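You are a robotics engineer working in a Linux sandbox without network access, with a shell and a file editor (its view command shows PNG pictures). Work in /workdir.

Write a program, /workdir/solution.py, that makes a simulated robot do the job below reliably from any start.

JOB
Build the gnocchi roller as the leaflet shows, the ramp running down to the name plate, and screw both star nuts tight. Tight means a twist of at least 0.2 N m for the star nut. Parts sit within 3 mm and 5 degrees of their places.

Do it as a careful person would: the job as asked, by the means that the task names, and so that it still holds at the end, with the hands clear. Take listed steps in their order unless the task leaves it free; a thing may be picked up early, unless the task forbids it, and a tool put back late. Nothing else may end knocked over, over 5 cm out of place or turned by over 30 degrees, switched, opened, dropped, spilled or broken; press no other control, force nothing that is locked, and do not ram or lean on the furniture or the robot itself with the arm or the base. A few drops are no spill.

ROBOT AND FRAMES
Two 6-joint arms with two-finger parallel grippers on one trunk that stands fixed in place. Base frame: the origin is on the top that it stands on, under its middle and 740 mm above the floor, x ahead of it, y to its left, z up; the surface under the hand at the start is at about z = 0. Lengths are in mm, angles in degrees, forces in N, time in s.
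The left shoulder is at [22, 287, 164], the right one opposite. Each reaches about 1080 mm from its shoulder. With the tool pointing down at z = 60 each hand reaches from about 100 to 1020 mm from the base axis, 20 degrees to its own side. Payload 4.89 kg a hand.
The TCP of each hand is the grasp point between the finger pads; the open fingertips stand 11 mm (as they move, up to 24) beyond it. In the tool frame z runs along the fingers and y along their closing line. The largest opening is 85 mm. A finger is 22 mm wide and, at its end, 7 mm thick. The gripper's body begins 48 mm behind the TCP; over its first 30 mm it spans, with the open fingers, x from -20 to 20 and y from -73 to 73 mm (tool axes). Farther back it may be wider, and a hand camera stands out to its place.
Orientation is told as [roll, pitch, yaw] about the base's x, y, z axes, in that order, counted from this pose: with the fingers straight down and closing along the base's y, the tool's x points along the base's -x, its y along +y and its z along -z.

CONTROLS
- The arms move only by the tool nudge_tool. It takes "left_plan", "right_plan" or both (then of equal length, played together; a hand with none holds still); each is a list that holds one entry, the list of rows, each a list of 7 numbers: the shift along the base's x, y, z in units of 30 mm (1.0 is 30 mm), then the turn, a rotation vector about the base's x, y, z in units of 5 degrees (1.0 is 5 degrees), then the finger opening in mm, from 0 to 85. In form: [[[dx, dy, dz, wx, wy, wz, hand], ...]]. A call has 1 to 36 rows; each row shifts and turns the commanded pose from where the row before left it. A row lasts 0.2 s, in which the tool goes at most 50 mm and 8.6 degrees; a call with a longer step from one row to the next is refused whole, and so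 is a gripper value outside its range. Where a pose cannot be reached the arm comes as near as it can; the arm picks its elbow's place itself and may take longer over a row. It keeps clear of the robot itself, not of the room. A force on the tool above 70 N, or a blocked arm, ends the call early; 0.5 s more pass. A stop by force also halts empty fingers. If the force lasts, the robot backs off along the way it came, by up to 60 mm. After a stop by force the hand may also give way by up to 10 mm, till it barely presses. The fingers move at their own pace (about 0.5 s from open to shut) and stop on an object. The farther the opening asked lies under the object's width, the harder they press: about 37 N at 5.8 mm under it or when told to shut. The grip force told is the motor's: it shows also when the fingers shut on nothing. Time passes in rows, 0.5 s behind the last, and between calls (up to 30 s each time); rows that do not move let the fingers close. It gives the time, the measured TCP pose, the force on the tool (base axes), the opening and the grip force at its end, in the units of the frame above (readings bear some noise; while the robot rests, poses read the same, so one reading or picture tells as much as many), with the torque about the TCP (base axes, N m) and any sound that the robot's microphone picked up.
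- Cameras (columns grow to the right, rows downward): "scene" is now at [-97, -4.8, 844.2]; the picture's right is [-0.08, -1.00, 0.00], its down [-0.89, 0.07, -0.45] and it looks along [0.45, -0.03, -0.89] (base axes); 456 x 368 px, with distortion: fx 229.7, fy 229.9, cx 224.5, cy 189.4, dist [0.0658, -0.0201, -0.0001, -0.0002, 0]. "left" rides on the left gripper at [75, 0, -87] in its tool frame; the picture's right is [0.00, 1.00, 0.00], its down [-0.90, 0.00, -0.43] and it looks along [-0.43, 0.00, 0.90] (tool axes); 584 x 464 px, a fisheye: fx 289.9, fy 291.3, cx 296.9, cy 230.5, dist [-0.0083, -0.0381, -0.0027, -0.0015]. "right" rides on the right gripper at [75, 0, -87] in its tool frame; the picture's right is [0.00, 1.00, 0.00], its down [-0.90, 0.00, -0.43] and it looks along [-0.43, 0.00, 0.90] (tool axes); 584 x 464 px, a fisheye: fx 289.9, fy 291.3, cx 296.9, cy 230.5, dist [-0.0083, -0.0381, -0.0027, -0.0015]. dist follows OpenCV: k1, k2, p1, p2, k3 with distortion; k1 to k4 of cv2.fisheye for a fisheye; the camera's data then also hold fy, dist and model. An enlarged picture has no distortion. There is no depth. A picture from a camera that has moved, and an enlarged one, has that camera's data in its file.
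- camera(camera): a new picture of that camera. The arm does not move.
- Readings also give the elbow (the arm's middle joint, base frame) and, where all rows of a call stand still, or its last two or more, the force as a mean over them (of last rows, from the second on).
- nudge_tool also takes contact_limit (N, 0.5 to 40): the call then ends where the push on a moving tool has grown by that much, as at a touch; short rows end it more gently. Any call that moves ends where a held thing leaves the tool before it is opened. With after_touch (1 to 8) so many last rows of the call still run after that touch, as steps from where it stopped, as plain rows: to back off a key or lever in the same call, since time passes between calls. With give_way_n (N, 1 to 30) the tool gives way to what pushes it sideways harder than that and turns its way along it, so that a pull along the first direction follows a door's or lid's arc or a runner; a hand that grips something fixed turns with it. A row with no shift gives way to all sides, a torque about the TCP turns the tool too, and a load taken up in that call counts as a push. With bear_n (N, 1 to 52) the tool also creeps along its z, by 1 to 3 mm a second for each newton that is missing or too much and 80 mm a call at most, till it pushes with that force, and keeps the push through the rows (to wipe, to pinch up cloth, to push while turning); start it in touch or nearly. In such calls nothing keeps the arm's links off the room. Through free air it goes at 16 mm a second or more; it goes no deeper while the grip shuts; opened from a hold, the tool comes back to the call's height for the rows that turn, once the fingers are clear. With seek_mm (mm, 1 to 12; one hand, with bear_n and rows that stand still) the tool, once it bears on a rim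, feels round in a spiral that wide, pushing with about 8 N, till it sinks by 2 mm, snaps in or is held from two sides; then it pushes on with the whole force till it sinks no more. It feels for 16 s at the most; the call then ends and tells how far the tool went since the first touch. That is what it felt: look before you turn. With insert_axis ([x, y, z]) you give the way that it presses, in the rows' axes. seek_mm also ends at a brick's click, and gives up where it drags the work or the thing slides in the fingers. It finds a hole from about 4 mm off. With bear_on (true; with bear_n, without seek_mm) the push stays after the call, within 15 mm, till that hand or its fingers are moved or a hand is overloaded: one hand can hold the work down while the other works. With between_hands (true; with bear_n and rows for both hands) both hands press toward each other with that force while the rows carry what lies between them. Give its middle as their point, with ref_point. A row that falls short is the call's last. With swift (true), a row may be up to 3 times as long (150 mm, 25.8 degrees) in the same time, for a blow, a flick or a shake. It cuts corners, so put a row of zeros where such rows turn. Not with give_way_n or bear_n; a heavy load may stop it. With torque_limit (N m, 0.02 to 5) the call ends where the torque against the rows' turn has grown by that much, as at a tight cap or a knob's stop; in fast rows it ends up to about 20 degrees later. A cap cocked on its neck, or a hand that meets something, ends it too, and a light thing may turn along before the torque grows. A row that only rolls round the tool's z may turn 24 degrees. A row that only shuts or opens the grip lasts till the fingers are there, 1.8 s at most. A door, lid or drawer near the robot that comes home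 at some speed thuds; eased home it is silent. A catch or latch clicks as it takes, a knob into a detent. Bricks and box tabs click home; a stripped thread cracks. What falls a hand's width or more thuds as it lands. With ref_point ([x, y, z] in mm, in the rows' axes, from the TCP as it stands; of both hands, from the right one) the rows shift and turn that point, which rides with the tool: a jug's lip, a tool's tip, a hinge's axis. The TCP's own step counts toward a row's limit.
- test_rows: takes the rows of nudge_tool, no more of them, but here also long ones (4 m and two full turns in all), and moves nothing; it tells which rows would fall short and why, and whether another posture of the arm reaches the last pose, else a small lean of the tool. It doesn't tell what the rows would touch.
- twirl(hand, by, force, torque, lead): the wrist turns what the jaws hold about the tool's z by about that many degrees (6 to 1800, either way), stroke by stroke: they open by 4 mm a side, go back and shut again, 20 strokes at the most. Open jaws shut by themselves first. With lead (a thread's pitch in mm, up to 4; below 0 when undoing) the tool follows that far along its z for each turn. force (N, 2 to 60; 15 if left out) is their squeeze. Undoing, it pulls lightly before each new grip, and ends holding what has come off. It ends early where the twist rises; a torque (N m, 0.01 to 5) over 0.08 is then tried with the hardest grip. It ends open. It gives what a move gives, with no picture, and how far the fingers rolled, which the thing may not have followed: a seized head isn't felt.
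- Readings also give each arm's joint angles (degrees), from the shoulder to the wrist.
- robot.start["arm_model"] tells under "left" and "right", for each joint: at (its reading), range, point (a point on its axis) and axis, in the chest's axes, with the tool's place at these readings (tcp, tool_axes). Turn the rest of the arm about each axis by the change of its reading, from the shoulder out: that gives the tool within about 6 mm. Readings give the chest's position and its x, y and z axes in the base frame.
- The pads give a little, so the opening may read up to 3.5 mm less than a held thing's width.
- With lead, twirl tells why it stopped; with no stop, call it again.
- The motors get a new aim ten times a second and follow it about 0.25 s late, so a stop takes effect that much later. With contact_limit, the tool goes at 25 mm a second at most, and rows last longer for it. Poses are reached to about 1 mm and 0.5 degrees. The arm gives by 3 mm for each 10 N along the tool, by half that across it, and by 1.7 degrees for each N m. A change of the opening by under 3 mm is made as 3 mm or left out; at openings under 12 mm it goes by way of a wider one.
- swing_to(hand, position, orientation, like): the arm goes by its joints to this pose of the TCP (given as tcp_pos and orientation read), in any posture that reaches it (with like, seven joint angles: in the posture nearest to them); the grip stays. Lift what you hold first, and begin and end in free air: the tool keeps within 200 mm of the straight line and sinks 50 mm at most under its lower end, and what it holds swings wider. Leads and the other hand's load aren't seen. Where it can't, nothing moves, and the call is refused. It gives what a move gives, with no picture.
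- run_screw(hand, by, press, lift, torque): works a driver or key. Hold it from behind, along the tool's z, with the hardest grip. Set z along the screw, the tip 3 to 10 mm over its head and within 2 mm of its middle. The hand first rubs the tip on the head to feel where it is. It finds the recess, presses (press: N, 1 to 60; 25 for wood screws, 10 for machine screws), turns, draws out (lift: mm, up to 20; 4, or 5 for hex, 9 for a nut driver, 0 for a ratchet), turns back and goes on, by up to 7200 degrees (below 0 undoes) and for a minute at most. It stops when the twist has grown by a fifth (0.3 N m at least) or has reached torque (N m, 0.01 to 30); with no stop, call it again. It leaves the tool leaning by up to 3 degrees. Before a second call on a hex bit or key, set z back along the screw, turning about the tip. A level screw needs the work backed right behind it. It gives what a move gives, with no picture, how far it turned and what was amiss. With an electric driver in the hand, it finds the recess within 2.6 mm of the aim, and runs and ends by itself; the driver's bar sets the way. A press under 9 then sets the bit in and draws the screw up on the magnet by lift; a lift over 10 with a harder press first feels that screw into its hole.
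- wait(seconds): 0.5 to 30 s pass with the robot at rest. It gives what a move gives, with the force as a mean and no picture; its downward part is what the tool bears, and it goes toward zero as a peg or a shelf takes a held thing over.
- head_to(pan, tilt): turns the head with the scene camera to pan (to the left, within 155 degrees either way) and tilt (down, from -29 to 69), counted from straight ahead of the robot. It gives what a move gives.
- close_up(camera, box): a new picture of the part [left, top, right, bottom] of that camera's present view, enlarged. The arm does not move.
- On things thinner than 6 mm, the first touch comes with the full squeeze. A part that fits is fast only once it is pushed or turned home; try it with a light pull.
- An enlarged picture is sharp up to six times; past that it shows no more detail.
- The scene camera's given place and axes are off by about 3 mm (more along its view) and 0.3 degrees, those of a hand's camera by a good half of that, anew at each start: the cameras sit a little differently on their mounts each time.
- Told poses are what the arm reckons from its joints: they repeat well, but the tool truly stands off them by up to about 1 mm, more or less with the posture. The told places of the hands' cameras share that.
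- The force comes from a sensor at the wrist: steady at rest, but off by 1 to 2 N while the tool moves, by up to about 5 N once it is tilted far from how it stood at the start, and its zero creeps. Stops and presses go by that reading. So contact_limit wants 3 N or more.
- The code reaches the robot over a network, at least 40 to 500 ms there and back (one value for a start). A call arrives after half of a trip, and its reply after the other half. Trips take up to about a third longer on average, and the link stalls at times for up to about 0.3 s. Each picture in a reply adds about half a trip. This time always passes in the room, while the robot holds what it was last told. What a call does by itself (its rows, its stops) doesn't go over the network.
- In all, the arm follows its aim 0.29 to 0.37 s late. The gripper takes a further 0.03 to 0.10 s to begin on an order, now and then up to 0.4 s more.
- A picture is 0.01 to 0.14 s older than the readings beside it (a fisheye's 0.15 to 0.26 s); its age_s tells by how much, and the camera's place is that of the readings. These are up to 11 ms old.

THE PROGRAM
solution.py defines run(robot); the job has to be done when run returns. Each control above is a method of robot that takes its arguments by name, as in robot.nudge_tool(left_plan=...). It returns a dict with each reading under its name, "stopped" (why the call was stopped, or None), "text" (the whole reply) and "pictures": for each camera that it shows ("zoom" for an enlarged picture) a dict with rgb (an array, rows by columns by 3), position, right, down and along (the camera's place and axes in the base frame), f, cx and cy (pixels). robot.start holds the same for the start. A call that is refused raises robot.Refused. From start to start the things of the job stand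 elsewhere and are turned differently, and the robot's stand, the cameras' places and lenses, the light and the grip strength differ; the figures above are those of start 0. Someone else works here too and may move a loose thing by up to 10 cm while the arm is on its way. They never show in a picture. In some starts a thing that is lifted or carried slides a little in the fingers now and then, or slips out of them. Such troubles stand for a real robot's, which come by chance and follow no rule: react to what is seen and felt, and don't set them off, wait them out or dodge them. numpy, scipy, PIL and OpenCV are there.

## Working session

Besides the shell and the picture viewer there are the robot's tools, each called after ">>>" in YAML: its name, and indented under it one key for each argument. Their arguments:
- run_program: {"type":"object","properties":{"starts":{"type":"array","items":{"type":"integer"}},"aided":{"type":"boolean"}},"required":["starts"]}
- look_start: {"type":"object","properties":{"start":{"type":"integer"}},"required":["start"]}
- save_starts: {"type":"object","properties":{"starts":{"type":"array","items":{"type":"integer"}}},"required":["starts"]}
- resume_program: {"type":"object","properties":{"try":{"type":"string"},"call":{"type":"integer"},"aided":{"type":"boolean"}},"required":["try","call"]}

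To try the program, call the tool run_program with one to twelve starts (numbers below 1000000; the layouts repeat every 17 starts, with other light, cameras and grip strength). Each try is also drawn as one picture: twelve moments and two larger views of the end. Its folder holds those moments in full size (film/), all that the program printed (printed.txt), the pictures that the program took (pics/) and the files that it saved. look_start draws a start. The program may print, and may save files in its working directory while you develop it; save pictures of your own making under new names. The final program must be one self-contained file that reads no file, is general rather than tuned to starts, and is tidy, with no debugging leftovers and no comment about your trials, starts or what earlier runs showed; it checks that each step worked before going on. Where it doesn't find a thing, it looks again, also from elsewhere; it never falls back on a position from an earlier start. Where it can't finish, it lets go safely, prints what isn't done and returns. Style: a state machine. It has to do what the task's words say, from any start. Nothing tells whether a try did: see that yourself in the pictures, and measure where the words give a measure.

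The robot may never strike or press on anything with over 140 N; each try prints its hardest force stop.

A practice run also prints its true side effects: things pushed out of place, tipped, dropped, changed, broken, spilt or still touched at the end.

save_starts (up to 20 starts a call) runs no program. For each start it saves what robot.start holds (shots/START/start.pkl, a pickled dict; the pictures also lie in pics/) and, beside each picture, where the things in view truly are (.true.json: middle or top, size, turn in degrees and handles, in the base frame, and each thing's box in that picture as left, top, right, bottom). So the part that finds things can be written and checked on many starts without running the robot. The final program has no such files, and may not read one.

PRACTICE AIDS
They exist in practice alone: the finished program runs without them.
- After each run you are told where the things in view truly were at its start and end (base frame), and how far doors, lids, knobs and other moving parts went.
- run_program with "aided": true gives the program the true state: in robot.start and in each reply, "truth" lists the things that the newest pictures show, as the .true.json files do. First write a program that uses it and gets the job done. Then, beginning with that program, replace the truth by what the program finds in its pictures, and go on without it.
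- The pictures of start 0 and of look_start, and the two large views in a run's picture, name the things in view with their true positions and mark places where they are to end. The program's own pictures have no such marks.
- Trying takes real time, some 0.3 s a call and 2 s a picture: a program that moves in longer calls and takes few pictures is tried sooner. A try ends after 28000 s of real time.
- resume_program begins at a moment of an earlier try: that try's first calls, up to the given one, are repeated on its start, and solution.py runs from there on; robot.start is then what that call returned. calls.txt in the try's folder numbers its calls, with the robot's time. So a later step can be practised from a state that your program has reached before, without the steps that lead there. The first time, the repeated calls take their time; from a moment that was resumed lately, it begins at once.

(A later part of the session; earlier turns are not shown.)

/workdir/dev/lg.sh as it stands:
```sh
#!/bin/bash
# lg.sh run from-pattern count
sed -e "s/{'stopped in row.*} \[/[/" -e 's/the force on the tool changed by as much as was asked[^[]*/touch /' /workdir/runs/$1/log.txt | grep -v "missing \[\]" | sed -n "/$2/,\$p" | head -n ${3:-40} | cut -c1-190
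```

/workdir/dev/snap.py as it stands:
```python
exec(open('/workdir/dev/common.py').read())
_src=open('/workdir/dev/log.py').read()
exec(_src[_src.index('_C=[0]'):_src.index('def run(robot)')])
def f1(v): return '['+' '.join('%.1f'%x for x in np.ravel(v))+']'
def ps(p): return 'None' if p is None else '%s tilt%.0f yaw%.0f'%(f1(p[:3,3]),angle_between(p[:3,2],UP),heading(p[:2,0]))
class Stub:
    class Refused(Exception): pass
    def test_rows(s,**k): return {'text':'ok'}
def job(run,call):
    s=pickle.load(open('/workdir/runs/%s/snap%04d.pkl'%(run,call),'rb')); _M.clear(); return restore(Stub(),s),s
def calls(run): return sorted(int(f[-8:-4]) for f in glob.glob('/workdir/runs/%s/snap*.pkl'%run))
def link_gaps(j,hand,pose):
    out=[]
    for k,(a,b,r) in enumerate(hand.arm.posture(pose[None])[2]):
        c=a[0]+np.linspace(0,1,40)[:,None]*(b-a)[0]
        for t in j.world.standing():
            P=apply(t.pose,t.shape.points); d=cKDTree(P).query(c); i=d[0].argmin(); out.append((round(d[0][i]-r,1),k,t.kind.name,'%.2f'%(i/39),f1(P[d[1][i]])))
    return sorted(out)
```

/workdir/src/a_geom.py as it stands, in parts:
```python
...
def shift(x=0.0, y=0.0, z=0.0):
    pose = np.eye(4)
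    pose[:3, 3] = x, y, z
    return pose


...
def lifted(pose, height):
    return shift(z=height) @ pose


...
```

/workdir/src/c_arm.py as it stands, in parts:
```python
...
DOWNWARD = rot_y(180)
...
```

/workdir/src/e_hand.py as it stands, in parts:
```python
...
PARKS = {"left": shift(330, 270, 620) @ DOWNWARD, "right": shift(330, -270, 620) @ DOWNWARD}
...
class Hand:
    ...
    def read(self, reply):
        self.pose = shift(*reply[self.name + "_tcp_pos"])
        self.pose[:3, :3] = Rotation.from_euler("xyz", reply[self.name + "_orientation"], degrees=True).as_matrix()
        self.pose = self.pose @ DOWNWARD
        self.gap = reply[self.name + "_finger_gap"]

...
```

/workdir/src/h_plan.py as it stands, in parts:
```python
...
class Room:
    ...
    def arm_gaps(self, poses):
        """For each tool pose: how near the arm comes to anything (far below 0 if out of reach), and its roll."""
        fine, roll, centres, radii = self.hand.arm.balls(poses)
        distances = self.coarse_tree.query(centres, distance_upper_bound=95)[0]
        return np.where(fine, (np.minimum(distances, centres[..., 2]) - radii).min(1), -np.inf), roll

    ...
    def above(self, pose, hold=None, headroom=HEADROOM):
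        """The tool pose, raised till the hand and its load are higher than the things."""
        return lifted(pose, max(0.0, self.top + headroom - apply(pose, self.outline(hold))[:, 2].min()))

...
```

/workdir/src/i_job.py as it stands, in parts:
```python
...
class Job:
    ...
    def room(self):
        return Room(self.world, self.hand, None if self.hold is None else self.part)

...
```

```bash
cd /workdir; for s in 29 31 20; do echo == $s; tail -n 25 runs/014_start$s/log.txt | cut -c1-200; tail -5 runs/014_start$s/printed.txt; tail -3 runs/014_start$s/calls.txt | cut -c1-200; ls runs/014_start$s; done
```

```text
== 29
START t=0 cpu=1 wall=09:12:55 call~0 ramp
   note leaflet [172.4 -16.2 -2.1] tilt0 yaw93 m0.68 
   note base [456.2 32.5 -5.0] tilt0 yaw90 m0.83 
CALIBRATE t=12 cpu=8 wall=09:13:32 call~15 ramp
   see d001 base d [-3.2 -1.7 4.5 -0.1 -0.2 0.0] m0.89 e0.85 c0.99 s1.00
   see d002 base d [1.8 1.5 0.2 0.2 -0.2 -0.0] m0.89 e0.85 c0.99 s1.00
   see d003 base d [2.1 1.9 -4.1 0.1 0.1 0.1] m0.92 e0.89 c0.99 s1.00
   see d004 base d [-5.5 0.0 0.6 -0.1 -0.2 0.0] m0.88 e0.84 c0.98 s1.00
36 54.2 s close_up
37 54.8 s close_up
38 55.4 s close_up
calls.txt
d001_seebase.jpg
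d002_seebase.jpg
d003_seebase.jpg
d004_seebase.jpg
film
film.png
log.txt
pics
printed.txt
snap0000.pkl
snap0015.pkl
solution.py
== 31
START t=0 cpu=1 wall=09:11:48 call~0 ramp
   note leaflet [158.6 12.7 2.3] tilt0 yaw90 m0.75 
   note base [437.2 28.9 1.2] tilt0 yaw85 m0.84 
CALIBRATE t=12 cpu=9 wall=09:12:30 call~15 ramp
   see d001 base d [-1.2 -1.2 -2.8 0.3 -0.0 0.1] m0.89 e0.85 c0.99 s1.00
   see d002 base d [0.4 1.2 -0.1 0.0 0.2 -0.0] m0.88 e0.83 c0.99 s1.00
   see d003 base d [2.6 -0.7 -2.8 -0.1 0.2 -0.2] m0.92 e0.89 c0.99 s1.00
   see d004 base d [-4.1 1.9 0.0 0.1 -0.4 -0.0] m0.91 e0.88 c0.99 s1.00
   note leaflet [157.8 11.3 1.7] tilt0 yaw90 m0.75 
   note ramp [390.1 -180.4 16.6] tilt0 yaw-90 m0.92 
   note side frame [380.3 -326.1 17.3] tilt0 yaw90 m0.72 
   note side frame [388.7 -301.1 17.9] tilt0 yaw39 m0.31 
   note side frame [380.1 -256.0 17.4] tilt0 yaw90 m0.73 
   note crank roller [435.1 306.1 33.7] tilt77 yaw179 m0.74 
   note plain roller [485.1 339.6 34.5] tilt0 yaw11 m0.09 
   note plain roller [373.3 232.0 34.1] tilt0 yaw-1 m0.81 
   note hopper [509.8 -319.7 17.0] tilt0 yaw75 m0.88 
   note dough pusher [431.6 168.7 0.0] tilt0 yaw174 m0.74 
   note star nut [478.1 216.7 27.2] tilt87 yaw109 m0.73 
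36 51.8 s close_up
37 51.9 s close_up
38 52.0 s close_up
calls.txt
d001_seebase.jpg
d002_seebase.jpg
d003_seebase.jpg
d004_seebase.jpg
film
film.png
log.txt
pics
printed.txt
snap0000.pkl
snap0015.pkl
solution.py
== 20
START t=0 cpu=1 wall=09:12:23 call~0 ramp
   note leaflet [165.9 -9.8 -0.7] tilt0 yaw88 m0.70 
   note base [429.0 48.3 -3.8] tilt0 yaw91 m0.81 
CALIBRATE t=12 cpu=9 wall=09:13:10 call~15 ramp
   see d001 base d [4.6 4.0 0.8 0.1 -0.2 0.2] m0.91 e0.87 c0.99 s1.00
   see d002 base d [-0.3 0.2 -0.1 0.0 -0.2 -0.0] m0.87 e0.82 c0.98 s1.00
   see d003 base d [0.7 -1.6 -4.2 -0.2 0.2 0.1] m0.93 e0.91 c0.99 s1.00
   see d004 base d [-0.5 4.3 0.3 0.1 -0.4 0.1] m0.89 e0.84 c0.99 s1.00
36 66.7 s close_up
37 67.3 s close_up
38 67.9 s close_up
calls.txt
d001_seebase.jpg
d002_seebase.jpg
d003_seebase.jpg
d004_seebase.jpg
film
film.png
log.txt
pics
printed.txt
snap0000.pkl
snap0015.pkl
solution.py
```

```bash
cd /workdir && free -m; cat /sys/fs/cgroup/memory.max /sys/fs/cgroup/memory.peak /sys/fs/cgroup/memory.events 2>&1; dmesg 2>/dev/null | tail -5; nproc; for s in 35 30 34 26 44 21 24 25 32; do echo $s $(grep -E "^(CALIBRATE|CHOOSE)" runs/014_start$s/log.txt | head -2 | cut -c1-45) $(tail -1 runs/014_start$s/log.txt | cut -c1-50); done; ls -la --time-style=full-iso runs/014_start{29,31,20}/{log.txt,calls.txt,film.png}
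```

```text
               total        used        free      shared  buff/cache   available
Mem:            3984         365        3518          13         328        3619
Swap:              0           0           0
cat: /sys/fs/cgroup/memory.max: No such file or directory
cat: /sys/fs/cgroup/memory.peak: No such file or directory
cat: /sys/fs/cgroup/memory.events: No such file or directory
2
35 CALIBRATE t=12 cpu=9 wall=09:13:06 call~15 ra CHOOSE t=54 cpu=59 wall=09:19:39 call~38 ramp FINISH t=1489 cpu=235 wall=10:09:53 call~626
30 CALIBRATE t=12 cpu=9 wall=09:13:10 call~15 ra CHOOSE t=53 cpu=64 wall=09:20:20 call~38 ramp FINISH t=1207 cpu=146 wall=10:01:40 call~517
34 CALIBRATE t=13 cpu=8 wall=09:13:14 call~15 ra CHOOSE t=64 cpu=58 wall=09:20:25 call~38 ramp feel short by [0.8 0.5 90.6]
26 CALIBRATE t=11 cpu=8 wall=09:13:39 call~15 ra CHOOSE t=55 cpu=58 wall=09:20:24 call~38 ramp FINISH t=1104 cpu=175 wall=10:01:02 call~456
44 CALIBRATE t=11 cpu=9 wall=09:12:29 call~15 ra CHOOSE t=50 cpu=62 wall=09:17:55 call~38 ramp feel short by [0.1 -0.4 89.5]
21 CALIBRATE t=11 cpu=9 wall=09:13:35 call~15 ra CHOOSE t=52 cpu=60 wall=09:20:27 call~38 ramp FINISH t=1228 cpu=192 wall=10:01:34 call~476
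24 CALIBRATE t=12 cpu=9 wall=09:12:33 call~15 ra CHOOSE t=58 cpu=60 wall=09:18:56 call~38 ramp FINISH t=1211 cpu=158 wall=09:59:08 call~486
25 CALIBRATE t=11 cpu=8 wall=09:13:29 call~15 ra CHOOSE t=52 cpu=53 wall=09:19:52 call~38 ramp GIVE_UP t=1302 cpu=235 wall=10:04:40 call~539 doug
32 CALIBRATE t=12 cpu=9 wall=09:12:34 call~15 ra CHOOSE t=58 cpu=53 wall=09:18:10 call~38 ramp FINISH t=1477 cpu=243 wall=10:07:32 call~554
-rw-r--r-- 1 agent agent     731 1970-01-01 00:00:00.000000000 +0000 runs/014_start20/calls.txt
-rw-r--r-- 1 agent agent 1350004 1970-01-01 00:00:00.000000000 +0000 runs/014_start20/film.png
-rw-r--r-- 1 agent agent     479 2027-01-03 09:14:11.316466571 +0000 runs/014_start20/log.txt
-rw-r--r-- 1 agent agent     731 1970-01-01 00:00:00.000000000 +0000 runs/014_start29/calls.txt
-rw-r--r-- 1 agent agent 1363397 1970-01-01 00:00:00.000000000 +0000 runs/014_start29/film.png
-rw-r--r-- 1 agent agent     480 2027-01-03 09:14:25.940365320 +0000 runs/014_start29/log.txt
-rw-r--r-- 1 agent agent     731 1970-01-01 00:00:00.000000000 +0000 runs/014_start31/calls.txt
-rw-r--r-- 1 agent agent 1245340 1970-01-01 00:00:00.000000000 +0000 runs/014_start31/film.png
-rw-r--r-- 1 agent agent    1108 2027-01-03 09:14:32.590420415 +0000 runs/014_start31/log.txt
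```

```bash
cd /workdir && cat src/d_view.py
```

```text
# ---------------------------------------------------------------- pictures

# Mean and spread of each paint's tint (against the table's) and brightness, as View.tint gives them.
PAINTS = {
    "table": ((0.0, 0.0, -0.35), (0.025, 0.04, 0.45)),
    "board": ((-0.045, -0.005, -0.1), (0.025, 0.04, 0.4)),
    "cream": ((-0.11, -0.12, 0.0), (0.04, 0.07, 0.45)),
    "paper": ((-0.19, -0.29, -0.05), (0.035, 0.05, 0.4)),
    "wood": ((0.16, 0.17, -0.5), (0.05, 0.09, 0.5)),
    "brown": ((0.22, -0.01, -1.05), (0.08, 0.11, 0.4)),
    "teal": ((-0.7, -0.26, -0.8), (0.17, 0.07, 0.6)),
    "black": ((-0.17, -0.27, -1.25), (0.07, 0.12, 0.42)),
    "red": ((0.8, -0.12, -0.8), (0.2, 0.1, 0.4)),
}
EDGE_BINS = 8
TABLE_MIDDLE, TABLE_REACH = np.array([380.0, 0.0, 0.0]), 620.0


def camera_pose(picture):
    pose = shift(*picture["position"])
    pose[:3, :3] = Rotation.from_matrix(np.c_[picture["right"], picture["down"], picture["along"]]).as_matrix()
    return pose


class Camera:
    """A camera's lens, how it truly sits against its told place, and the tint that the table has in it."""

    def __init__(self, robot, name):
        self.robot, self.name = robot, name
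        self.lens = robot.start["pictures"][name]
        self.correction = np.eye(4)
        self.table_tint = np.array([0.18, 0.33])

    def pixels(self, pose, points):
        """Where points lie in the plain, distorted picture taken from a pose."""
        local, k = apply(inv(pose), points), self.lens["dist"]
        flat = np.hypot(local[:, 0], local[:, 1]) + 1e-9
        if self.lens["model"] == "fisheye":
            off_axis = np.arctan2(flat, local[:, 2])
        else:
            off_axis = np.minimum(flat / np.maximum(local[:, 2], 1), 1.6)
        radius = off_axis * (1 + k[0] * off_axis ** 2 + k[1] * off_axis ** 4)
        return local[:, :2] * (radius / flat * self.lens["f"])[:, None] + [self.lens["cx"], self.lens["cy"]]

    def zoom(self, boxes):
        limits = np.tile(self.lens["rgb"].shape[1::-1], 2)
        boxes = np.clip(np.round(boxes), 0, limits).astype(int).tolist()
        return View([self.robot.close_up(camera=self.name, box=box)["pictures"]["zoom"] for box in boxes], self)

    def balance(self, view):
        """Takes the commonest tint near the expected one for the table's."""
        points = TABLE_MIDDLE + lattice(200, 350, 8)
        tints = view.pick(view.tint, view.project(points[view.shows(points)]))[:, :2]
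        for width in (3, 2, 1, 1, 1) * (len(tints) > 100):
            weights = np.exp(-np.square((tints - self.table_tint) / [0.04, 0.06] / width).sum(1))
            self.table_tint = np.average(tints, axis=0, weights=weights + 1e-9)


class View:
    """Enlarged pictures from one place of a camera, joined, with the robot's own body masked out."""

    def __init__(self, pictures, camera):
        self.camera, self.told = camera, camera_pose(pictures[0])
        self.correct(camera.correction)
        self.focal = max(picture["f"] for picture in pictures)
        spans = np.array([[(np.array(corner) - [p["cx"], p["cy"]]) / p["f"] * self.focal
                           for corner in ((0, 0), p["rgb"].shape[1::-1])] for p in pictures])
        self.centre = -spans[:, 0].min(0)
        self.size = np.round(spans[:, 1].max(0) + self.centre).astype(int)
        self.rgb = np.zeros((self.size[1], self.size[0], 3), np.uint8)
        self.open = np.zeros(self.rgb.shape[:2], np.uint8)
        for picture, span in zip(pictures, spans):
            scale = self.focal / picture["f"]
            warp = np.c_[scale * np.eye(2), span[0] + self.centre]
            piece = cv2.warpAffine(picture["rgb"], warp, self.size, borderMode=cv2.BORDER_REPLICATE)
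            covered = cv2.warpAffine(np.ones(picture["rgb"].shape[:2], np.uint8), warp, self.size) > 0
            shared = covered & (self.open > 0)
            if shared.sum() > 500:
                piece = cv2.convertScaleAbs(piece, alpha=self.rgb[shared].mean() / piece[shared].mean())
            self.rgb[covered], self.open[covered] = piece[covered], 1
        self.open = cv2.erode(self.open, np.ones((7, 7)), borderValue=0)
        self.tone = cv2.GaussianBlur(np.sqrt(self.rgb.astype(np.float32) + 4), (0, 0), 0.9)
        self.edge_cache = {}

    def correct(self, correction):
        self.pose = self.told @ correction
        self.eye = self.pose[:3, 3]

    def local(self, points):
        return (points - self.eye) @ self.pose[:3, :3]

    def project(self, points):
        local = self.local(points)
        return local[..., :2] / np.maximum(local[..., 2:], 1) * self.focal + self.centre

    def pick(self, image, pixels):
        """The image's values at these pixels, those of its border where they lie outside."""
        column = (pixels[..., 0] + 0.5).astype(np.int32).clip(0, self.size[0] - 1)
        row = (pixels[..., 1] + 0.5).astype(np.int32).clip(0, self.size[1] - 1)
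        return image[row, column]

    def shows(self, points):
        return self.pick(self.open, self.project(points)) > 0

    def mask(self, corner_sets, margin):
        """Masks out convex bodies, each given by its corners."""
        for corners in corner_sets:
            depth = self.local(corners)[:, 2]
            if depth.min() > 5:
                outline = cv2.convexHull(self.project(corners).clip(-2e4, 2e4).astype(np.int32))
                cv2.fillConvexPoly(self.open, outline, 0)
                cv2.polylines(self.open, [outline], True, 0, int(2 * margin * self.focal / depth.mean()) + 3)

    def without(self, corner_sets):
        """This view with more bodies masked out."""
        other = copy.copy(self)
        other.open, other.paints = self.open.copy(), self.paints
        other.mask(corner_sets, 0.5)
        return other

    def tint(self):
        """Red against green and green against blue, as logarithms, and the brightness likewise."""
        light = 2 * np.log(cv2.GaussianBlur(self.tone, (0, 0), 0.8))
        brightness = light.mean(2)
        brightness -= np.percentile(brightness[self.open > 0], 80) if self.open.any() else 0
        return np.dstack([light[..., 0] - light[..., 1], light[..., 1] - light[..., 2], brightness])

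    def paints(self):
        """For each paint, how likely each pixel shows it."""
        tint = self.tint - np.float32([*self.camera.table_tint, 0])
        odds = {name: (1 + np.square((tint - np.float32(mean)) / np.float32(spread)) @ np.float32([1 / 6] * 3)) ** -4.5
                / np.float32(np.prod(spread)) for name, (mean, spread) in PAINTS.items()}
        total = sum(odds.values()) + 0.3
        paints = {name: value / total for name, value in odds.items()}
        paints["cream"] = paints["cream"] + paints["paper"] * (self.rgb[..., :2].min(2) > 225)
        return paints

    def edge_maps(self, spread):
        """For each direction, how clear an edge lies within so many pixels of each pixel."""
        if not self.edge_cache:
            dx, dy = (cv2.Sobel(self.tone, cv2.CV_32F, *order, scale=1 / 8) for order in ((1, 0), (0, 1)))
            a, b = (dx * dx - dy * dy).sum(2), 2 * (dx * dy).sum(2)
            strength = np.sqrt(np.hypot(a, b))
            clear = np.clip((strength - 0.04 - 2 * np.median(strength)) / 0.25, 0, 1)
            self.edge_cache[0] = np.array([clear * np.clip((a * np.cos(angle) + b * np.sin(angle)) / (
                strength ** 2 + 1e-9) * 4 - 2.4, 0, 1) * 255 for angle in np.float32(
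                    np.arange(EDGE_BINS) * 2 * np.pi / EDGE_BINS)], np.uint8)
        if spread not in self.edge_cache:
            size = (2 * spread + 1,) * 2
            self.edge_cache[spread] = np.array([cv2.blur(cv2.dilate(layer, np.ones(size)), size)
                                                for layer in self.edge_cache[0]])
        return self.edge_cache[spread]


# ---------------------------------------------------------------- fitting a model to a picture

@dataclass
class Sighting:
    """A fitted pose: what share of the model is in view, and what shares of the edges and of the colours
    in view the picture bears out."""
    pose: np.ndarray
    seen: float
    edges: float
    colour: float

    @property
    def match(self):
        return 0.7 * self.edges + 0.3 * self.colour

    @property
    def merit(self):
        return self.match * min(1.0, 0.6 + self.seen)


def unhidden(points, view, others):
    return view.shows(points) & ~others.hides(points + 1.5 * unit(view.eye - points), view.eye, 0.3)


def edges_in_view(shape, pose, view, others):
    shown = shape.edges_seen(apply(inv(pose), view.eye))
    return shown[unhidden(apply(pose, shape.edge_points[shown]), view, others)]


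def match_edges(shape, shown, pose, view, reach):
    """For model edge points: the way across the edge, how far the picture's edge lies that way (within
    reach), how clear it is, the length that each point stands for, and the size of a pixel there."""
    points = apply(pose, shape.edge_points[shown])
    sight = points - view.eye
    across = np.cross(unit(sight), shape.edge_ways[shown] @ pose[:3, :3].T)
    lengths = shape.edge_lengths[shown] * np.linalg.norm(across, axis=1)
    across = unit(across)
    pixels = view.project(points)
    tangents = unit(view.project(points + 0.1 * np.cross(across, unit(sight))) - pixels)
    normals = np.c_[-tangents[:, 1], tangents[:, 0]]
    gain = np.einsum("ij,ij->i", view.project(points + 0.1 * across) - pixels, normals) / 0.1
    normals *= np.sign(gain)[:, None]
    pixel = 1 / np.maximum(np.abs(gain), 1e-3)
    span = max(reach / np.median(pixel), 2.0)
    steps = np.arange(-np.ceil(span) - 1, np.ceil(span) + 1.5)
    grid = (pixels[:, None] + steps[:, None] * normals[:, None]).astype(np.float32)
    profile = sum(cv2.remap(view.tone, grid + np.float32(k * tangents[:, None]), None, cv2.INTER_LINEAR,
                            borderMode=cv2.BORDER_REPLICATE) for k in (-3, -1.5, 0, 1.5, 3)) / 5
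    slope = np.linalg.norm(np.diff(profile, axis=1), axis=2)
    steps = steps[:-1] + 0.5
    peaks = (slope[:, 1:-1] >= slope[:, :-2]) & (slope[:, 1:-1] > slope[:, 2:])
    merit = peaks * np.sqrt(np.clip(slope[:, 1:-1] - 0.06, 0, 0.6)) * np.exp(-(steps[1:-1] / span) ** 2)
    best, rows = merit.argmax(1) + 1, np.arange(len(points))
    before, peak, after = slope[rows, best - 1], slope[rows, best], slope[rows, best + 1]
    offsets = steps[best] + 0.5 * (before - after) / np.minimum(before - 2 * peak + after, -1e-6)
    clear = (merit.max(1) > 0) * np.clip((peak - 0.08) / 0.2, 0, 1)
    return points, across, np.clip(offsets, -span - 1, span + 1) * pixel, clear, lengths, pixel


def edge_equations(shape, shown, pose, view, reach, frame):
    """Normal equations for a small motion of the shape, taken in the given frame."""
    points, across, offsets, clear, lengths, pixel = match_edges(shape, shown, pose, view, reach)
    ways = across @ frame[:3, :3]
    rows = np.c_[ways, np.radians(np.cross(apply(inv(frame), points), ways))]
    spread = 0.3 * reach + 0.3 * pixel
    weights = clear * lengths / 4 / (spread ** 2 + pixel ** 2 / 4) / (1 + (offsets / spread) ** 2) ** 1.5
    return rows.T @ (rows * weights[:, None]), rows.T @ (weights * offsets)


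def fit(shape, pose, view, others, slack, axes=np.eye(4), reaches=(5, 3, 2, 1.2, 0.8, 0.6)):
    """Moves a pose till the shape's edges lie on those in the picture. Slack tells how unsure the pose is,
    as shifts along and turns about the given axes, through the shape's middle."""
    frame = shift(*apply(pose, shape.middle) - axes[:3, 3]) @ axes
    stiffness = 1 / np.square(slack)
    start, moved, shown, shown_at = pose, np.zeros(6), None, None
    for reach in np.repeat(reaches, 2):
        if shown is None or np.abs(moved - shown_at).max() > 2:
            shown, shown_at = edges_in_view(shape, pose, view, others), moved
        if len(shown) < 8:
            break
        matrix, vector = edge_equations(shape, shown, pose, view, reach, frame @ shift(*moved[:3]))
        step = np.linalg.solve(matrix + np.diag(stiffness), vector - stiffness * moved)
        moved = untwist(shift(*moved[:3] + step[:3]) @ turn(step[3:]) @ turn(moved[3:]))
        pose = frame @ twist(moved) @ inv(frame) @ start
    return judge(shape, pose, view, others)


def calibrate(sightings, shape, pose, others, camera_slack, slack):
    """Finds how a camera truly sits, together with the pose of a thing, from pairs of a view and the
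    pose that the thing seems to have in it."""
    stiffness, moved = 20 / np.square(np.r_[camera_slack, slack]), np.zeros(12)
    for _ in range(3):
        matrix, vector = np.diag(stiffness), -stiffness * moved
        for view, seeming in sightings:
            shown = edges_in_view(shape, seeming, view, others)
            weights, pulls = edge_equations(shape, shown, seeming, view, 0.8, view.pose)
            link = inv(view.told @ twist(moved[:6])) @ pose @ twist(moved[6:])
            carried = np.array([untwist(link @ twist(axis / 100) @ inv(link)) * 100 for axis in np.eye(6)])
            chain, error = np.c_[-np.eye(6), carried.T], untwist(inv(view.pose) @ seeming @ inv(link))
            matrix, vector = matrix + chain.T @ weights @ chain, vector + chain.T @ (pulls + weights @ error)
        moved = moved + np.linalg.solve(matrix, vector)
    return twist(moved[:6]), pose @ twist(moved[6:])


def judge(shape, pose, view, others):
    """How well the picture bears out a pose."""
    eye = apply(inv(pose), view.eye)
    facing = shape.edges_seen(eye)
    shown = facing[unhidden(apply(pose, shape.edge_points[facing]), view, others)]
    if len(shown) < 8:
        return Sighting(pose, 0.0, 0.0, 0.0)
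    _, _, offsets, clear, lengths, pixel = match_edges(shape, shown, pose, view, 0.8)
    edges = np.average(clear * np.exp(-(offsets / (0.45 + 0.7 * pixel)) ** 2), weights=lengths + 1e-6)
    skin = shape.skin_seen(eye)
    skin = skin[(shape.skin_colours[skin] != "steel") & unhidden(apply(pose, shape.skin_points[skin]), view, others)]
    colours = paint_at(view, shape.skin_colours[skin], view.project(apply(pose, shape.skin_points[skin])))
    return Sighting(pose, len(shown) / len(facing), edges, colours.mean() if len(skin) else 0.0)


def paint_at(view, colours, pixels):
    """How well these pixels (..., point, 2) show the colours that the points should have."""
    values = np.zeros(pixels.shape[:-1], np.float32)
    for colour in set(colours):
        values[..., colours == colour] = view.pick(view.paints[colour], pixels[..., colours == colour, :])
    return values


def some(indices, count):
    return indices[(np.arange(min(count, len(indices))) * 0.6180339 % 1 * len(indices)).astype(int)]


def rate_shifts(shape, pose, shifts, view, others, step):
    """A rough merit for each shift of a pose; step is the distance between neighbouring shifts."""
    middle = shift(*np.median(shifts, axis=0)) @ pose
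    eye = apply(inv(middle), view.eye)
    edges = some(edges_in_view(shape, middle, view, others), 90)
    skin = shape.skin_seen(eye)
    skin = some(skin[shape.skin_colours[skin] != "steel"], 60)
    skin = skin[unhidden(apply(middle, shape.skin_points[skin]), view, others)]
    if len(edges) < 12 or len(skin) < 6:
        return np.zeros(len(shifts))
    points = apply(middle, shape.edge_points[edges])
    ways = view.project(points + shape.edge_ways[edges] @ pose[:3, :3].T) - view.project(points)
    bins = np.round((np.arctan2(ways[:, 1], ways[:, 0]) / np.pi + 0.5) * EDGE_BINS).astype(int) % EDGE_BINS
    maps = view.edge_maps(int(np.clip(0.5 * step * view.focal / np.linalg.norm(eye - shape.middle), 1, 8)))
    pixels = view.project(apply(pose, shape.edge_points[edges]) + shifts[:, None]).round().astype(np.int32)
    clear = maps[bins, pixels[..., 1].clip(0, view.size[1] - 1), pixels[..., 0].clip(0, view.size[0] - 1)]
    pixels = view.project(apply(pose, shape.skin_points[skin]) + shifts[:, None])
    colours = paint_at(view, shape.skin_colours[skin], pixels)
    return 0.6 / 255 * np.average(clear, axis=1, weights=np.hypot(*ways.T)) + 0.4 * colours.mean(1)
```

```bash
cd /workdir && dev/lg.sh 014_start34 "CHOOSE.*second side" 40; dev/lg.sh 014_start44 "CHOOSE.*second side" 24; tail -12 runs/014_start34/log.txt | cut -c1-200
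```

```text
CHOOSE t=298 cpu=90 wall=09:28:28 call~124 second side frame
  plan MOUNT left c6.1 w 16 open 34 34 lean 45>45 from [569.5 -314.6 15.3] tilt0 yaw135 to [315.4 -11.0 19.6] tilt0 yaw135
APPROACH t=298 cpu=91 wall=09:28:42 call~130 second side frame
   see d023 side frame d [-0.4 -0.0 0.5 0.0 -0.0 0.0] m0.78 e0.85 c0.61 s1.00
   see d024 side frame d [-0.0 0.2 -0.0 0.1 0.0 -0.1] m0.77 e0.89 c0.50 s1.00
GRASP t=323 cpu=92 wall=09:29:07 call~135 second side frame
  gap 15.9
CARRY t=342 cpu=92 wall=09:29:35 call~142 second side frame
  SETBACK there is no clear way
RECOVER t=345 cpu=92 wall=09:29:43 call~143 second side frame
  SETBACK there is no place for the part that is held
RECOVER t=351 cpu=93 wall=09:30:00 call~144 second side frame
  SETBACK there is no place for the part that is held
RECOVER t=354 cpu=95 wall=09:30:07 call~145 second side frame
  SETBACK there is no place for the part that is held
RECOVER t=358 cpu=96 wall=09:30:16 call~146 second side frame
  SETBACK there is no place for the part that is held
RECOVER t=361 cpu=97 wall=09:30:27 call~147 second side frame
  SETBACK there is no place for the part that is held
RECOVER t=367 cpu=99 wall=09:30:39 call~148 second side frame
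  SETBACK there is no place for the part that is held
RECOVER t=371 cpu=100 wall=09:30:47 call~149 second side frame
  SETBACK there is no place for the part that is held
RECOVER t=374 cpu=101 wall=09:30:55 call~150 second side frame
  SETBACK there is no place for the part that is held
RECOVER t=377 cpu=102 wall=09:31:01 call~151 second side frame
  SETBACK there is no place for the part that is held
RECOVER t=380 cpu=103 wall=09:31:08 call~152 second side frame
  SETBACK there is no place for the part that is held
RECOVER t=383 cpu=104 wall=09:31:15 call~153 second side frame
  SETBACK there is no place for the part that is held
RECOVER t=386 cpu=105 wall=09:31:23 call~154 second side frame
  SETBACK there is no place for the part that is held
RECOVER t=390 cpu=107 wall=09:31:32 call~155 second side frame
  SETBACK there is no place for the part that is held
RECOVER t=393 cpu=108 wall=09:31:39 call~156 second side frame
  SETBACK there is no place for the part that is held
GIVE_UP t=396 cpu=109 wall=09:31:47 call~157 second side frame
    ! nudge_tool row 4 (left hand): touch  [576.0 -307.9 90.6] F [-0.2 -0.4 2.5] T [0.2, -0.25, -0.03] gap 15.9
    feel short by [0.8 0.5 90.6]
CHOOSE t=224 cpu=85 wall=09:23:58 call~120 second side frame
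  plan MOUNT left c6.1 w 16 open 34 34 lean 45>45 from [568.9 -315.2 15.6] tilt0 yaw135 to [296.1 12.0 19.5] tilt0 yaw136
APPROACH t=224 cpu=86 wall=09:24:06 call~126 second side frame
   see d022 side frame d [-0.5 0.2 0.6 0.0 0.2 0.1] m0.80 e0.85 c0.68 s1.00
   see d023 side frame d [-0.0 0.3 -0.3 0.1 -0.0 -0.1] m0.84 e0.92 c0.65 s1.00
GRASP t=240 cpu=86 wall=09:24:24 call~131 second side frame
  gap 16.0
CARRY t=250 cpu=86 wall=09:24:37 call~135 second side frame
  SETBACK there is no clear way
RECOVER t=252 cpu=87 wall=09:24:43 call~136 second side frame
  SETBACK there is no place for the part that is held
RECOVER t=258 cpu=88 wall=09:24:56 call~137 second side frame
  SETBACK there is no place for the part that is held
RECOVER t=261 cpu=89 wall=09:25:07 call~138 second side frame
  SETBACK there is no place for the part that is held
RECOVER t=266 cpu=91 wall=09:25:20 call~139 second side frame
  SETBACK there is no place for the part that is held
RECOVER t=268 cpu=92 wall=09:25:27 call~140 second side frame
  SETBACK there is no place for the part that is held
RECOVER t=271 cpu=93 wall=09:25:34 call~141 second side frame
  SETBACK there is no place for the part that is held
RECOVER t=274 cpu=95 wall=09:25:42 call~142 second side frame
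  SETBACK there is no place for the part that is held
RECOVER t=277 cpu=96 wall=09:25:49 call~143 second side frame
  SETBACK there is no place for the part that is held
RECOVER t=383 cpu=104 wall=09:31:15 call~153 second side frame
  SETBACK there is no place for the part that is held
RECOVER t=386 cpu=105 wall=09:31:23 call~154 second side frame
  SETBACK there is no place for the part that is held
RECOVER t=390 cpu=107 wall=09:31:32 call~155 second side frame
  SETBACK there is no place for the part that is held
RECOVER t=393 cpu=108 wall=09:31:39 call~156 second side frame
  SETBACK there is no place for the part that is held
GIVE_UP t=396 cpu=109 wall=09:31:47 call~157 second side frame
    ! nudge_tool row 4 (left hand): touch  [576.0 -307.9 90.6] F [-0.2 -0.4 2.5] T [0.2, -0.25, -0.03] gap 15.9
    feel short by [0.8 0.5 90.6]
```

View /workdir/runs/014_start34/film.png

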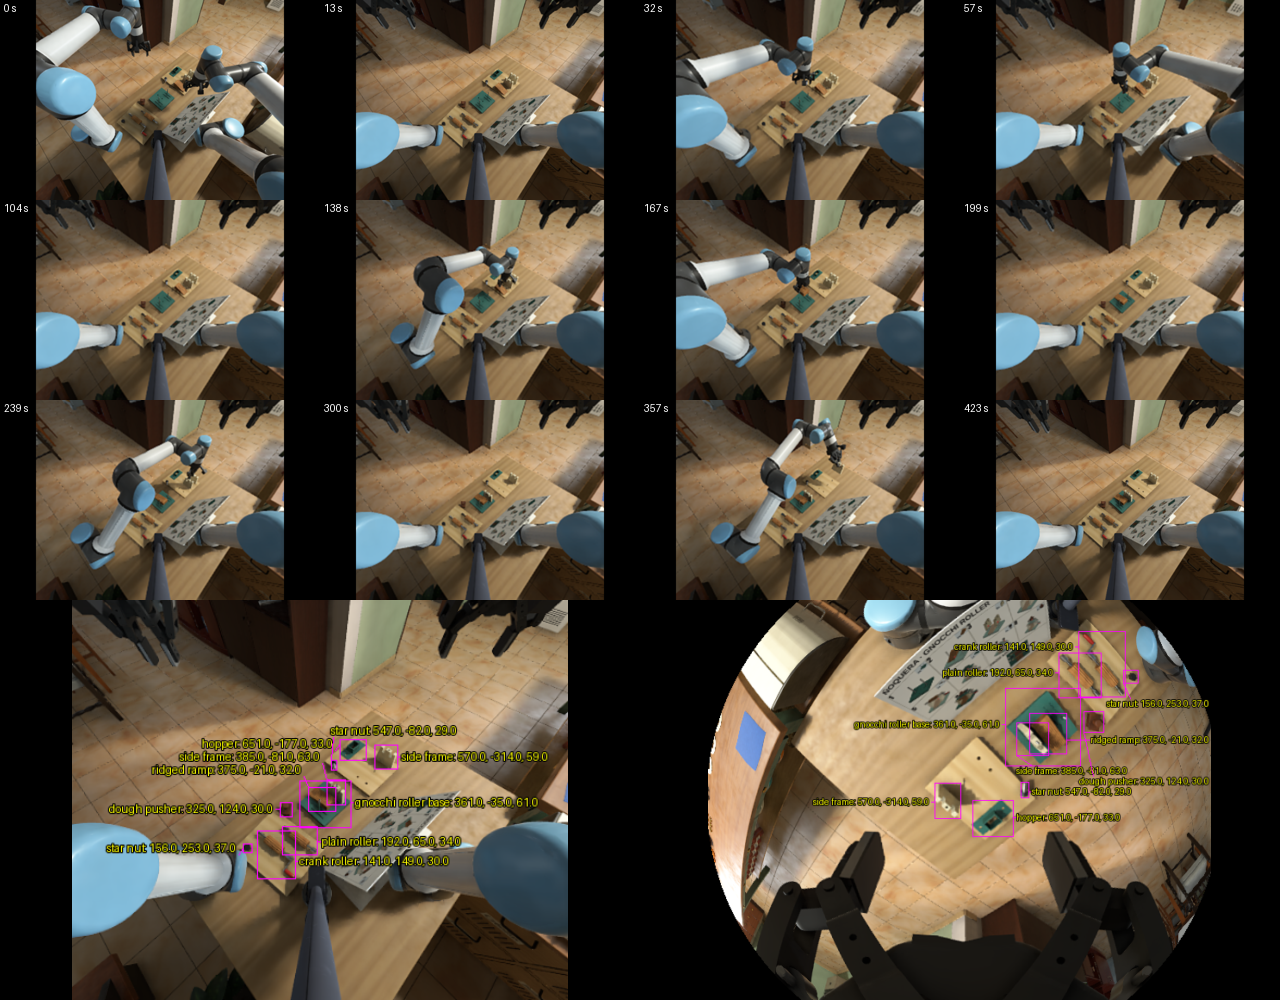

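```bash
cd /workdir && export OMP_NUM_THREADS=1 OPENBLAS_NUM_THREADS=1 && cat > dev/t8.py <<'E'
exec(open('/workdir/dev/snap.py').read())
for run,call in (('014_start34',143),('014_start44',136),('014_start26',120),('014_start30',120)):
    call=max(c for c in calls(run) if c<=call)
    j,s=job(run,call); print(run,'leaflet',ps(j.world.leaflet.pose))
    for h in j.body.hands: print(' park',h.name,link_gaps(j,h,PARKS[h.name])[:3])
    st=s['start']; R=j.body.hands[1]; p=shift(*st['right_tcp_pos'])@DOWNWARD; print(' start',st['right_tcp_pos'],st['right_orientation'],st['right_joint angles'],link_gaps(j,R,p)[:2])
    if j.hold is not None:
        r=j.room(); h=j.hand; print(ps(h.pose),ps(r.above(h.pose,j.hold)))
        for dz in range(0,160,10):
            P=lifted(h.pose,dz)[None]; print(dz,r.arm_gaps(P),end='; ')
        print()
print(st['arm_model']['right']['range'],R.arm.upper,R.arm.fore,R.arm.offset)
E
python3 dev/t8.py
```

```text
014_start34 leaflet [159.6 -238.8 1.7] tilt0 yaw133
 park left [(np.float64(79.2), 0, 'star nut', '1.00', '[141.6 250.7 59.0]'), (np.float64(90.6), 1, 'star nut', '0.00', '[142.8 259.4 59.0]'), (np.float64(96.5), 0, 'roller board', '1.00', '[92.6 231.0 16.3]')]
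 park right [(np.float64(16.9), 1, 'leaflet', '0.21', '[81.6 -240.0 263.7]'), (np.float64(22.9), 0, 'leaflet', '1.00', '[98.7 -210.2 207.0]'), (np.float64(176.4), 0, 'mast', '1.00', '[52.0 -26.0 165.1]')]
 start [308.4, -236.3, 223.0] [0.0, 0.0, 0.1] [10.7, -29.3, 0.0, 129.5, 100.3, 90.0, 10.7] [(np.float64(37.3), 0, 'leaflet', '1.00', '[95.3 -213.2 214.8]'), (np.float64(51.5), 1, 'leaflet', '0.15', '[69.4 -226.8 263.6]')]
[575.1 -308.7 115.2] tilt135 yaw-135 [575.1 -308.7 223.1] tilt135 yaw-135
0 (array([103.9]), array([75.76])); 10 (array([103.9]), array([75.76])); 20 (array([103.9]), array([75.76])); 30 (array([103.9]), array([75.76])); 40 (array([103.9]), array([75.76])); 50 (array([103.9]), array([75.76])); 60 (array([103.9]), array([75.76])); 70 (array([103.9]), array([75.76])); 80 (array([103.9]), array([75.76])); 90 (array([103.9]), array([75.76])); 100 (array([103.9]), array([75.76])); 110 (array([-inf]), array([75.76])); 120 (array([-inf]), array([75.76])); 130 (array([-inf]), array([75.76])); 140 (array([-inf]), array([75.76])); 150 (array([-inf]), array([75.76])); 
014_start44 leaflet [198.9 -272.8 0.2] tilt0 yaw130
 park left [(np.float64(95.2), 0, 'roller board', '1.00', '[88.1 227.2 17.4]'), (np.float64(108.4), 0, 'star nut', '0.85', '[167.3 274.0 41.6]'), (np.float64(109.8), 1, 'roller board', '0.00', '[98.8 239.0 17.4]')]
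 park right [(np.float64(15.8), 0, 'leaflet', '1.00', '[86.2 -202.1 134.2]'), (np.float64(26.2), 1, 'leaflet', '0.21', '[90.1 -234.6 262.2]'), (np.float64(176.2), 0, 'mast', '1.00', '[52.0 -26.0 165.1]')]
 start [317.1, -224.5, 330.8] [0.0, 0.1, 0.0] [12.7, -27.6, 0.0, 112.9, 85.2, 89.9, 12.7] [(np.float64(33.1), 0, 'leaflet', '1.00', '[86.2 -202.1 134.2]'), (np.float64(54.9), 1, 'leaflet', '0.00', '[86.2 -202.1 134.2]')]
[575.1 -308.4 114.3] tilt135 yaw-135 [575.1 -308.4 221.7] tilt135 yaw-135
0 (array([103.9]), array([75.63])); 10 (array([103.9]), array([75.63])); 20 (array([103.9]), array([75.63])); 30 (array([103.9]), array([75.63])); 40 (array([103.9]), array([75.63])); 50 (array([103.9]), array([75.63])); 60 (array([103.9]), array([75.63])); 70 (array([103.9]), array([75.63])); 80 (array([103.9]), array([75.63])); 90 (array([103.9]), array([75.63])); 100 (array([103.9]), array([75.63])); 110 (array([-inf]), array([75.63])); 120 (array([-inf]), array([75.63])); 130 (array([-inf]), array([75.63])); 140 (array([-inf]), array([75.63])); 150 (array([-inf]), array([75.63])); 
014_start26 leaflet [154.7 -236.5 0.4] tilt0 yaw130
 park left [(np.float64(79.0), 0, 'star nut', '0.59', '[144.2 305.8 58.8]'), (np.float64(81.4), 0, 'crank roller', '1.00', '[101.5 200.8 47.4]'), (np.float64(87.2), 0, 'roller board', '0.85', '[52.4 280.1 16.9]')]
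 park right [(np.float64(17.4), 1, 'leaflet', '0.21', '[81.6 -238.7 262.8]'), (np.float64(22.9), 0, 'leaflet', '1.00', '[105.6 -218.9 208.6]'), (np.float64(176.3), 0, 'mast', '1.00', '[52.0 -26.0 165.1]')]
 start [400.6, -254.5, 336.4] [0.1, 0.0, 0.0] [5.1, -18.9, 0.0, 107.1, 88.2, 89.9, 5.1] [(np.float64(26.5), 0, 'leaflet', '1.00', '[105.6 -218.9 208.6]'), (np.float64(29.2), 1, 'leaflet', '0.21', '[77.8 -234.1 262.8]')]
014_start30 leaflet [179.8 -256.6 0.6] tilt0 yaw131
 park left [(np.float64(99.9), 0, 'star nut', '0.85', '[171.2 272.4 57.9]'), (np.float64(101.4), 0, 'roller board', '1.00', '[101.3 223.5 15.8]'), (np.float64(110.0), 1, 'star nut', '0.00', '[171.3 273.5 57.9]')]
 park right [(np.float64(21.3), 0, 'leaflet', '1.00', '[66.4 -188.0 134.9]'), (np.float64(21.8), 1, 'leaflet', '0.21', '[87.2 -238.3 262.9]'), (np.float64(176.3), 0, 'mast', '1.00', '[52.0 -26.0 165.1]')]
 start [303.2, -243.2, 262.4] [0.0, 0.0, 0.0] [9.5, -31.6, 0.0, 124.7, 93.2, 90.0, 9.5] [(np.float64(27.9), 0, 'leaflet', '1.00', '[66.4 -188.0 134.9]'), (np.float64(54.5), 1, 'leaflet', '0.00', '[66.4 -188.0 134.9]')]
[[-170.0, 170.0], [-95.0, 112.0], [0.0, 0.0], [2.0, 164.0], [-66.0, 273.0], [-170.0, 170.0], [-175.0, 175.0]] 425.01376737545763 391.9719365824983 134.05257999999998
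```

```bash
cd /workdir && dev/lg.sh 014_start25 "CHOOSE.*crank" 32; echo ......; dev/lg.sh 014_start25 "CHOOSE.*dough pusher" 60
```

```text
CHOOSE t=369 cpu=83 wall=09:29:43 call~203 crank roller
  plan SHIFT left c24.9 w 15 open 33 33 lean 17>11 from [422.0 201.0 25.2] tilt107 yaw-4 to [378.2 236.3 23.3] tilt79 yaw30
APPROACH t=369 cpu=88 wall=09:30:05 call~207 crank roller
   see d038 star nut d [-0.5 -0.1 -0.1 0.4 -0.1 -0.7] m0.65 e0.61 c0.74 s1.00
   see d039 star nut d [0.5 -0.2 0.1 0.3 -5.1 -2.1] m0.64 e0.59 c0.74 s1.00
GRASP t=414 cpu=112 wall=09:31:31 call~220 crank roller
  gap 14.8
CARRY t=441 cpu=112 wall=09:31:47 call~226 crank roller
SET_DOWN t=448 cpu=112 wall=09:31:59 call~228 crank roller
   hold d040 [-1.7 0.0 0.7 -0.1 -0.5 0.0] m0.44 e0.62 c0.36 s0.22 gap 14.8
   hold d041 [-6.1 0.2 15.6 0.1 16.5 0.2] m0.54 e0.65 c0.65 s0.23 gap 14.8
   hold d042 [-0.6 0.1 0.4 -0.0 0.1 0.2] m0.59 e0.73 c0.71 s0.22 gap 14.4
  SETBACK the hand would not fit at the place with the part held so
RECOVER t=461 cpu=113 wall=09:32:32 call~235 crank roller
  plan SHIFT left c2.3 w 15 open 33 33 lean 27>27 from [378.5 236.8 154.6] tilt79 yaw30 to [453.2 -158.5 23.3] tilt79 yaw60
CARRY t=463 cpu=113 wall=09:32:38 call~237 crank roller
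SET_DOWN t=468 cpu=113 wall=09:32:47 call~238 crank roller
   hold d043 [0.2 0.3 -0.2 0.1 -0.0 -0.1] m0.57 e0.70 c0.71 s0.22 gap 14.4
   hold d044 [-0.1 -0.4 0.0 -0.1 0.1 0.0] m0.59 e0.71 c0.72 s0.22 gap 14.4
RELEASE t=479 cpu=113 wall=09:33:17 call~242 crank roller
VERIFY t=485 cpu=114 wall=09:33:26 call~244 crank roller
   see d045 star nut d [-11.1 10.5 5.5 11.6 -5.8 2.7] m0.80 e0.88 c0.62 s1.00
CHOOSE t=485 cpu=116 wall=09:33:30 call~245 crank roller
  plan MOUNT left c4.8 w 35.4 open 53 53 lean 3>55 from [507.5 305.2 33.0] tilt78 yaw-180 to [433.6 20.9 84.2] tilt20 yaw90
APPROACH t=485 cpu=117 wall=09:33:37 call~247 crank roller
   see d046 crank roller d [-0.2 -0.0 -1.0 -0.5 0.3 0.3] m0.82 e0.77 c0.93 s1.00
   see d047 crank roller d [-0.1 -0.1 0.7 -0.1 0.1 -0.1] m0.80 e0.75 c0.90 s1.00
GRASP t=497 cpu=117 wall=09:33:51 call~252 crank roller
  gap 35.2
CARRY t=511 cpu=117 wall=09:34:10 call~259 crank roller
INSERT t=519 cpu=118 wall=09:34:29 call~261 crank roller
   hold d048 [-0.2 0.3 -2.2 -0.4 0.5 0.1] m0.78 e0.83 c0.67 s0.74 gap 35.2
......
CHOOSE t=1194 cpu=176 wall=10:00:50 call~468 dough pusher
  plan MOUNT left c0.4 w 24 open 42 42 lean 0>0 from [559.1 151.8 -0.3] tilt0 yaw-1 to [414.3 21.3 109.6] tilt0 yaw-90
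APPROACH t=1194 cpu=176 wall=10:00:56 call~472 dough pusher
   see d097 dough pusher d [-2.3 0.9 -2.5 0.3 2.3 0.6] m0.88 e0.86 c0.92 s1.00
   see d098 dough pusher d [0.6 0.5 -0.2 0.7 -0.3 0.2] m0.91 e0.91 c0.90 s1.00
GRASP t=1210 cpu=177 wall=10:01:10 call~477 dough pusher
  gap 23.6
CARRY t=1220 cpu=177 wall=10:01:24 call~481 dough pusher
    ! nudge_tool row 6 (left hand): the held thing left the tool {'heard': 'thud'} [557.5 150.7 249.3] F [0.1 -0.4 0.2] T [0.07, 0.03, -0.04] gap 12.4
  SETBACK stopped in row 6 (left hand): the held thing left the tool; the commanded pose is now the measured one
RECOVER t=1224 cpu=177 wall=10:01:31 call~483 dough pusher
    ! nudge_tool  {'heard': 'thud, thud'} [557.4 150.8 248.9] F [0.5 -0.5 0.2] T [0.06, 0.1, -0.03] gap 42.4
SURVEY t=1229 cpu=177 wall=10:01:38 call~485 dough pusher
   note dough pusher [869.9 -509.2 22.7] tilt83 yaw172 m0.52 moved 761
CHOOSE t=1233 cpu=223 wall=10:02:39 call~495 dough pusher
INSPECT t=1233 cpu=224 wall=10:02:40 call~495 dough pusher
  SETBACK there is no way to handle the dough pusher
RECOVER t=1269 cpu=224 wall=10:03:19 call~496 dough pusher
SURVEY t=1269 cpu=224 wall=10:03:19 call~496 dough pusher
   note dough pusher [874.0 -512.0 20.7] tilt79 yaw-29 m0.56 moved 8
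CHOOSE t=1271 cpu=226 wall=10:03:33 call~506 dough pusher
INSPECT t=1271 cpu=226 wall=10:03:33 call~506 dough pusher
  SETBACK there is no way to handle the dough pusher
RECOVER t=1279 cpu=227 wall=10:03:39 call~507 dough pusher
SURVEY t=1279 cpu=227 wall=10:03:39 call~507 dough pusher
CHOOSE t=1281 cpu=229 wall=10:03:56 call~517 dough pusher
INSPECT t=1281 cpu=229 wall=10:03:57 call~517 dough pusher
  SETBACK there is no way to handle the dough pusher
RECOVER t=1290 cpu=230 wall=10:04:03 call~518 dough pusher
SURVEY t=1290 cpu=230 wall=10:04:03 call~518 dough pusher
CHOOSE t=1292 cpu=232 wall=10:04:17 call~528 dough pusher
INSPECT t=1292 cpu=232 wall=10:04:18 call~528 dough pusher
  SETBACK there is no way to handle the dough pusher
RECOVER t=1300 cpu=232 wall=10:04:24 call~529 dough pusher
SURVEY t=1300 cpu=232 wall=10:04:24 call~529 dough pusher
CHOOSE t=1302 cpu=235 wall=10:04:39 call~539 dough pusher
INSPECT t=1302 cpu=235 wall=10:04:40 call~539 dough pusher
  SETBACK there is no way to handle the dough pusher
GIVE_UP t=1302 cpu=235 wall=10:04:40 call~539 dough pusher
```

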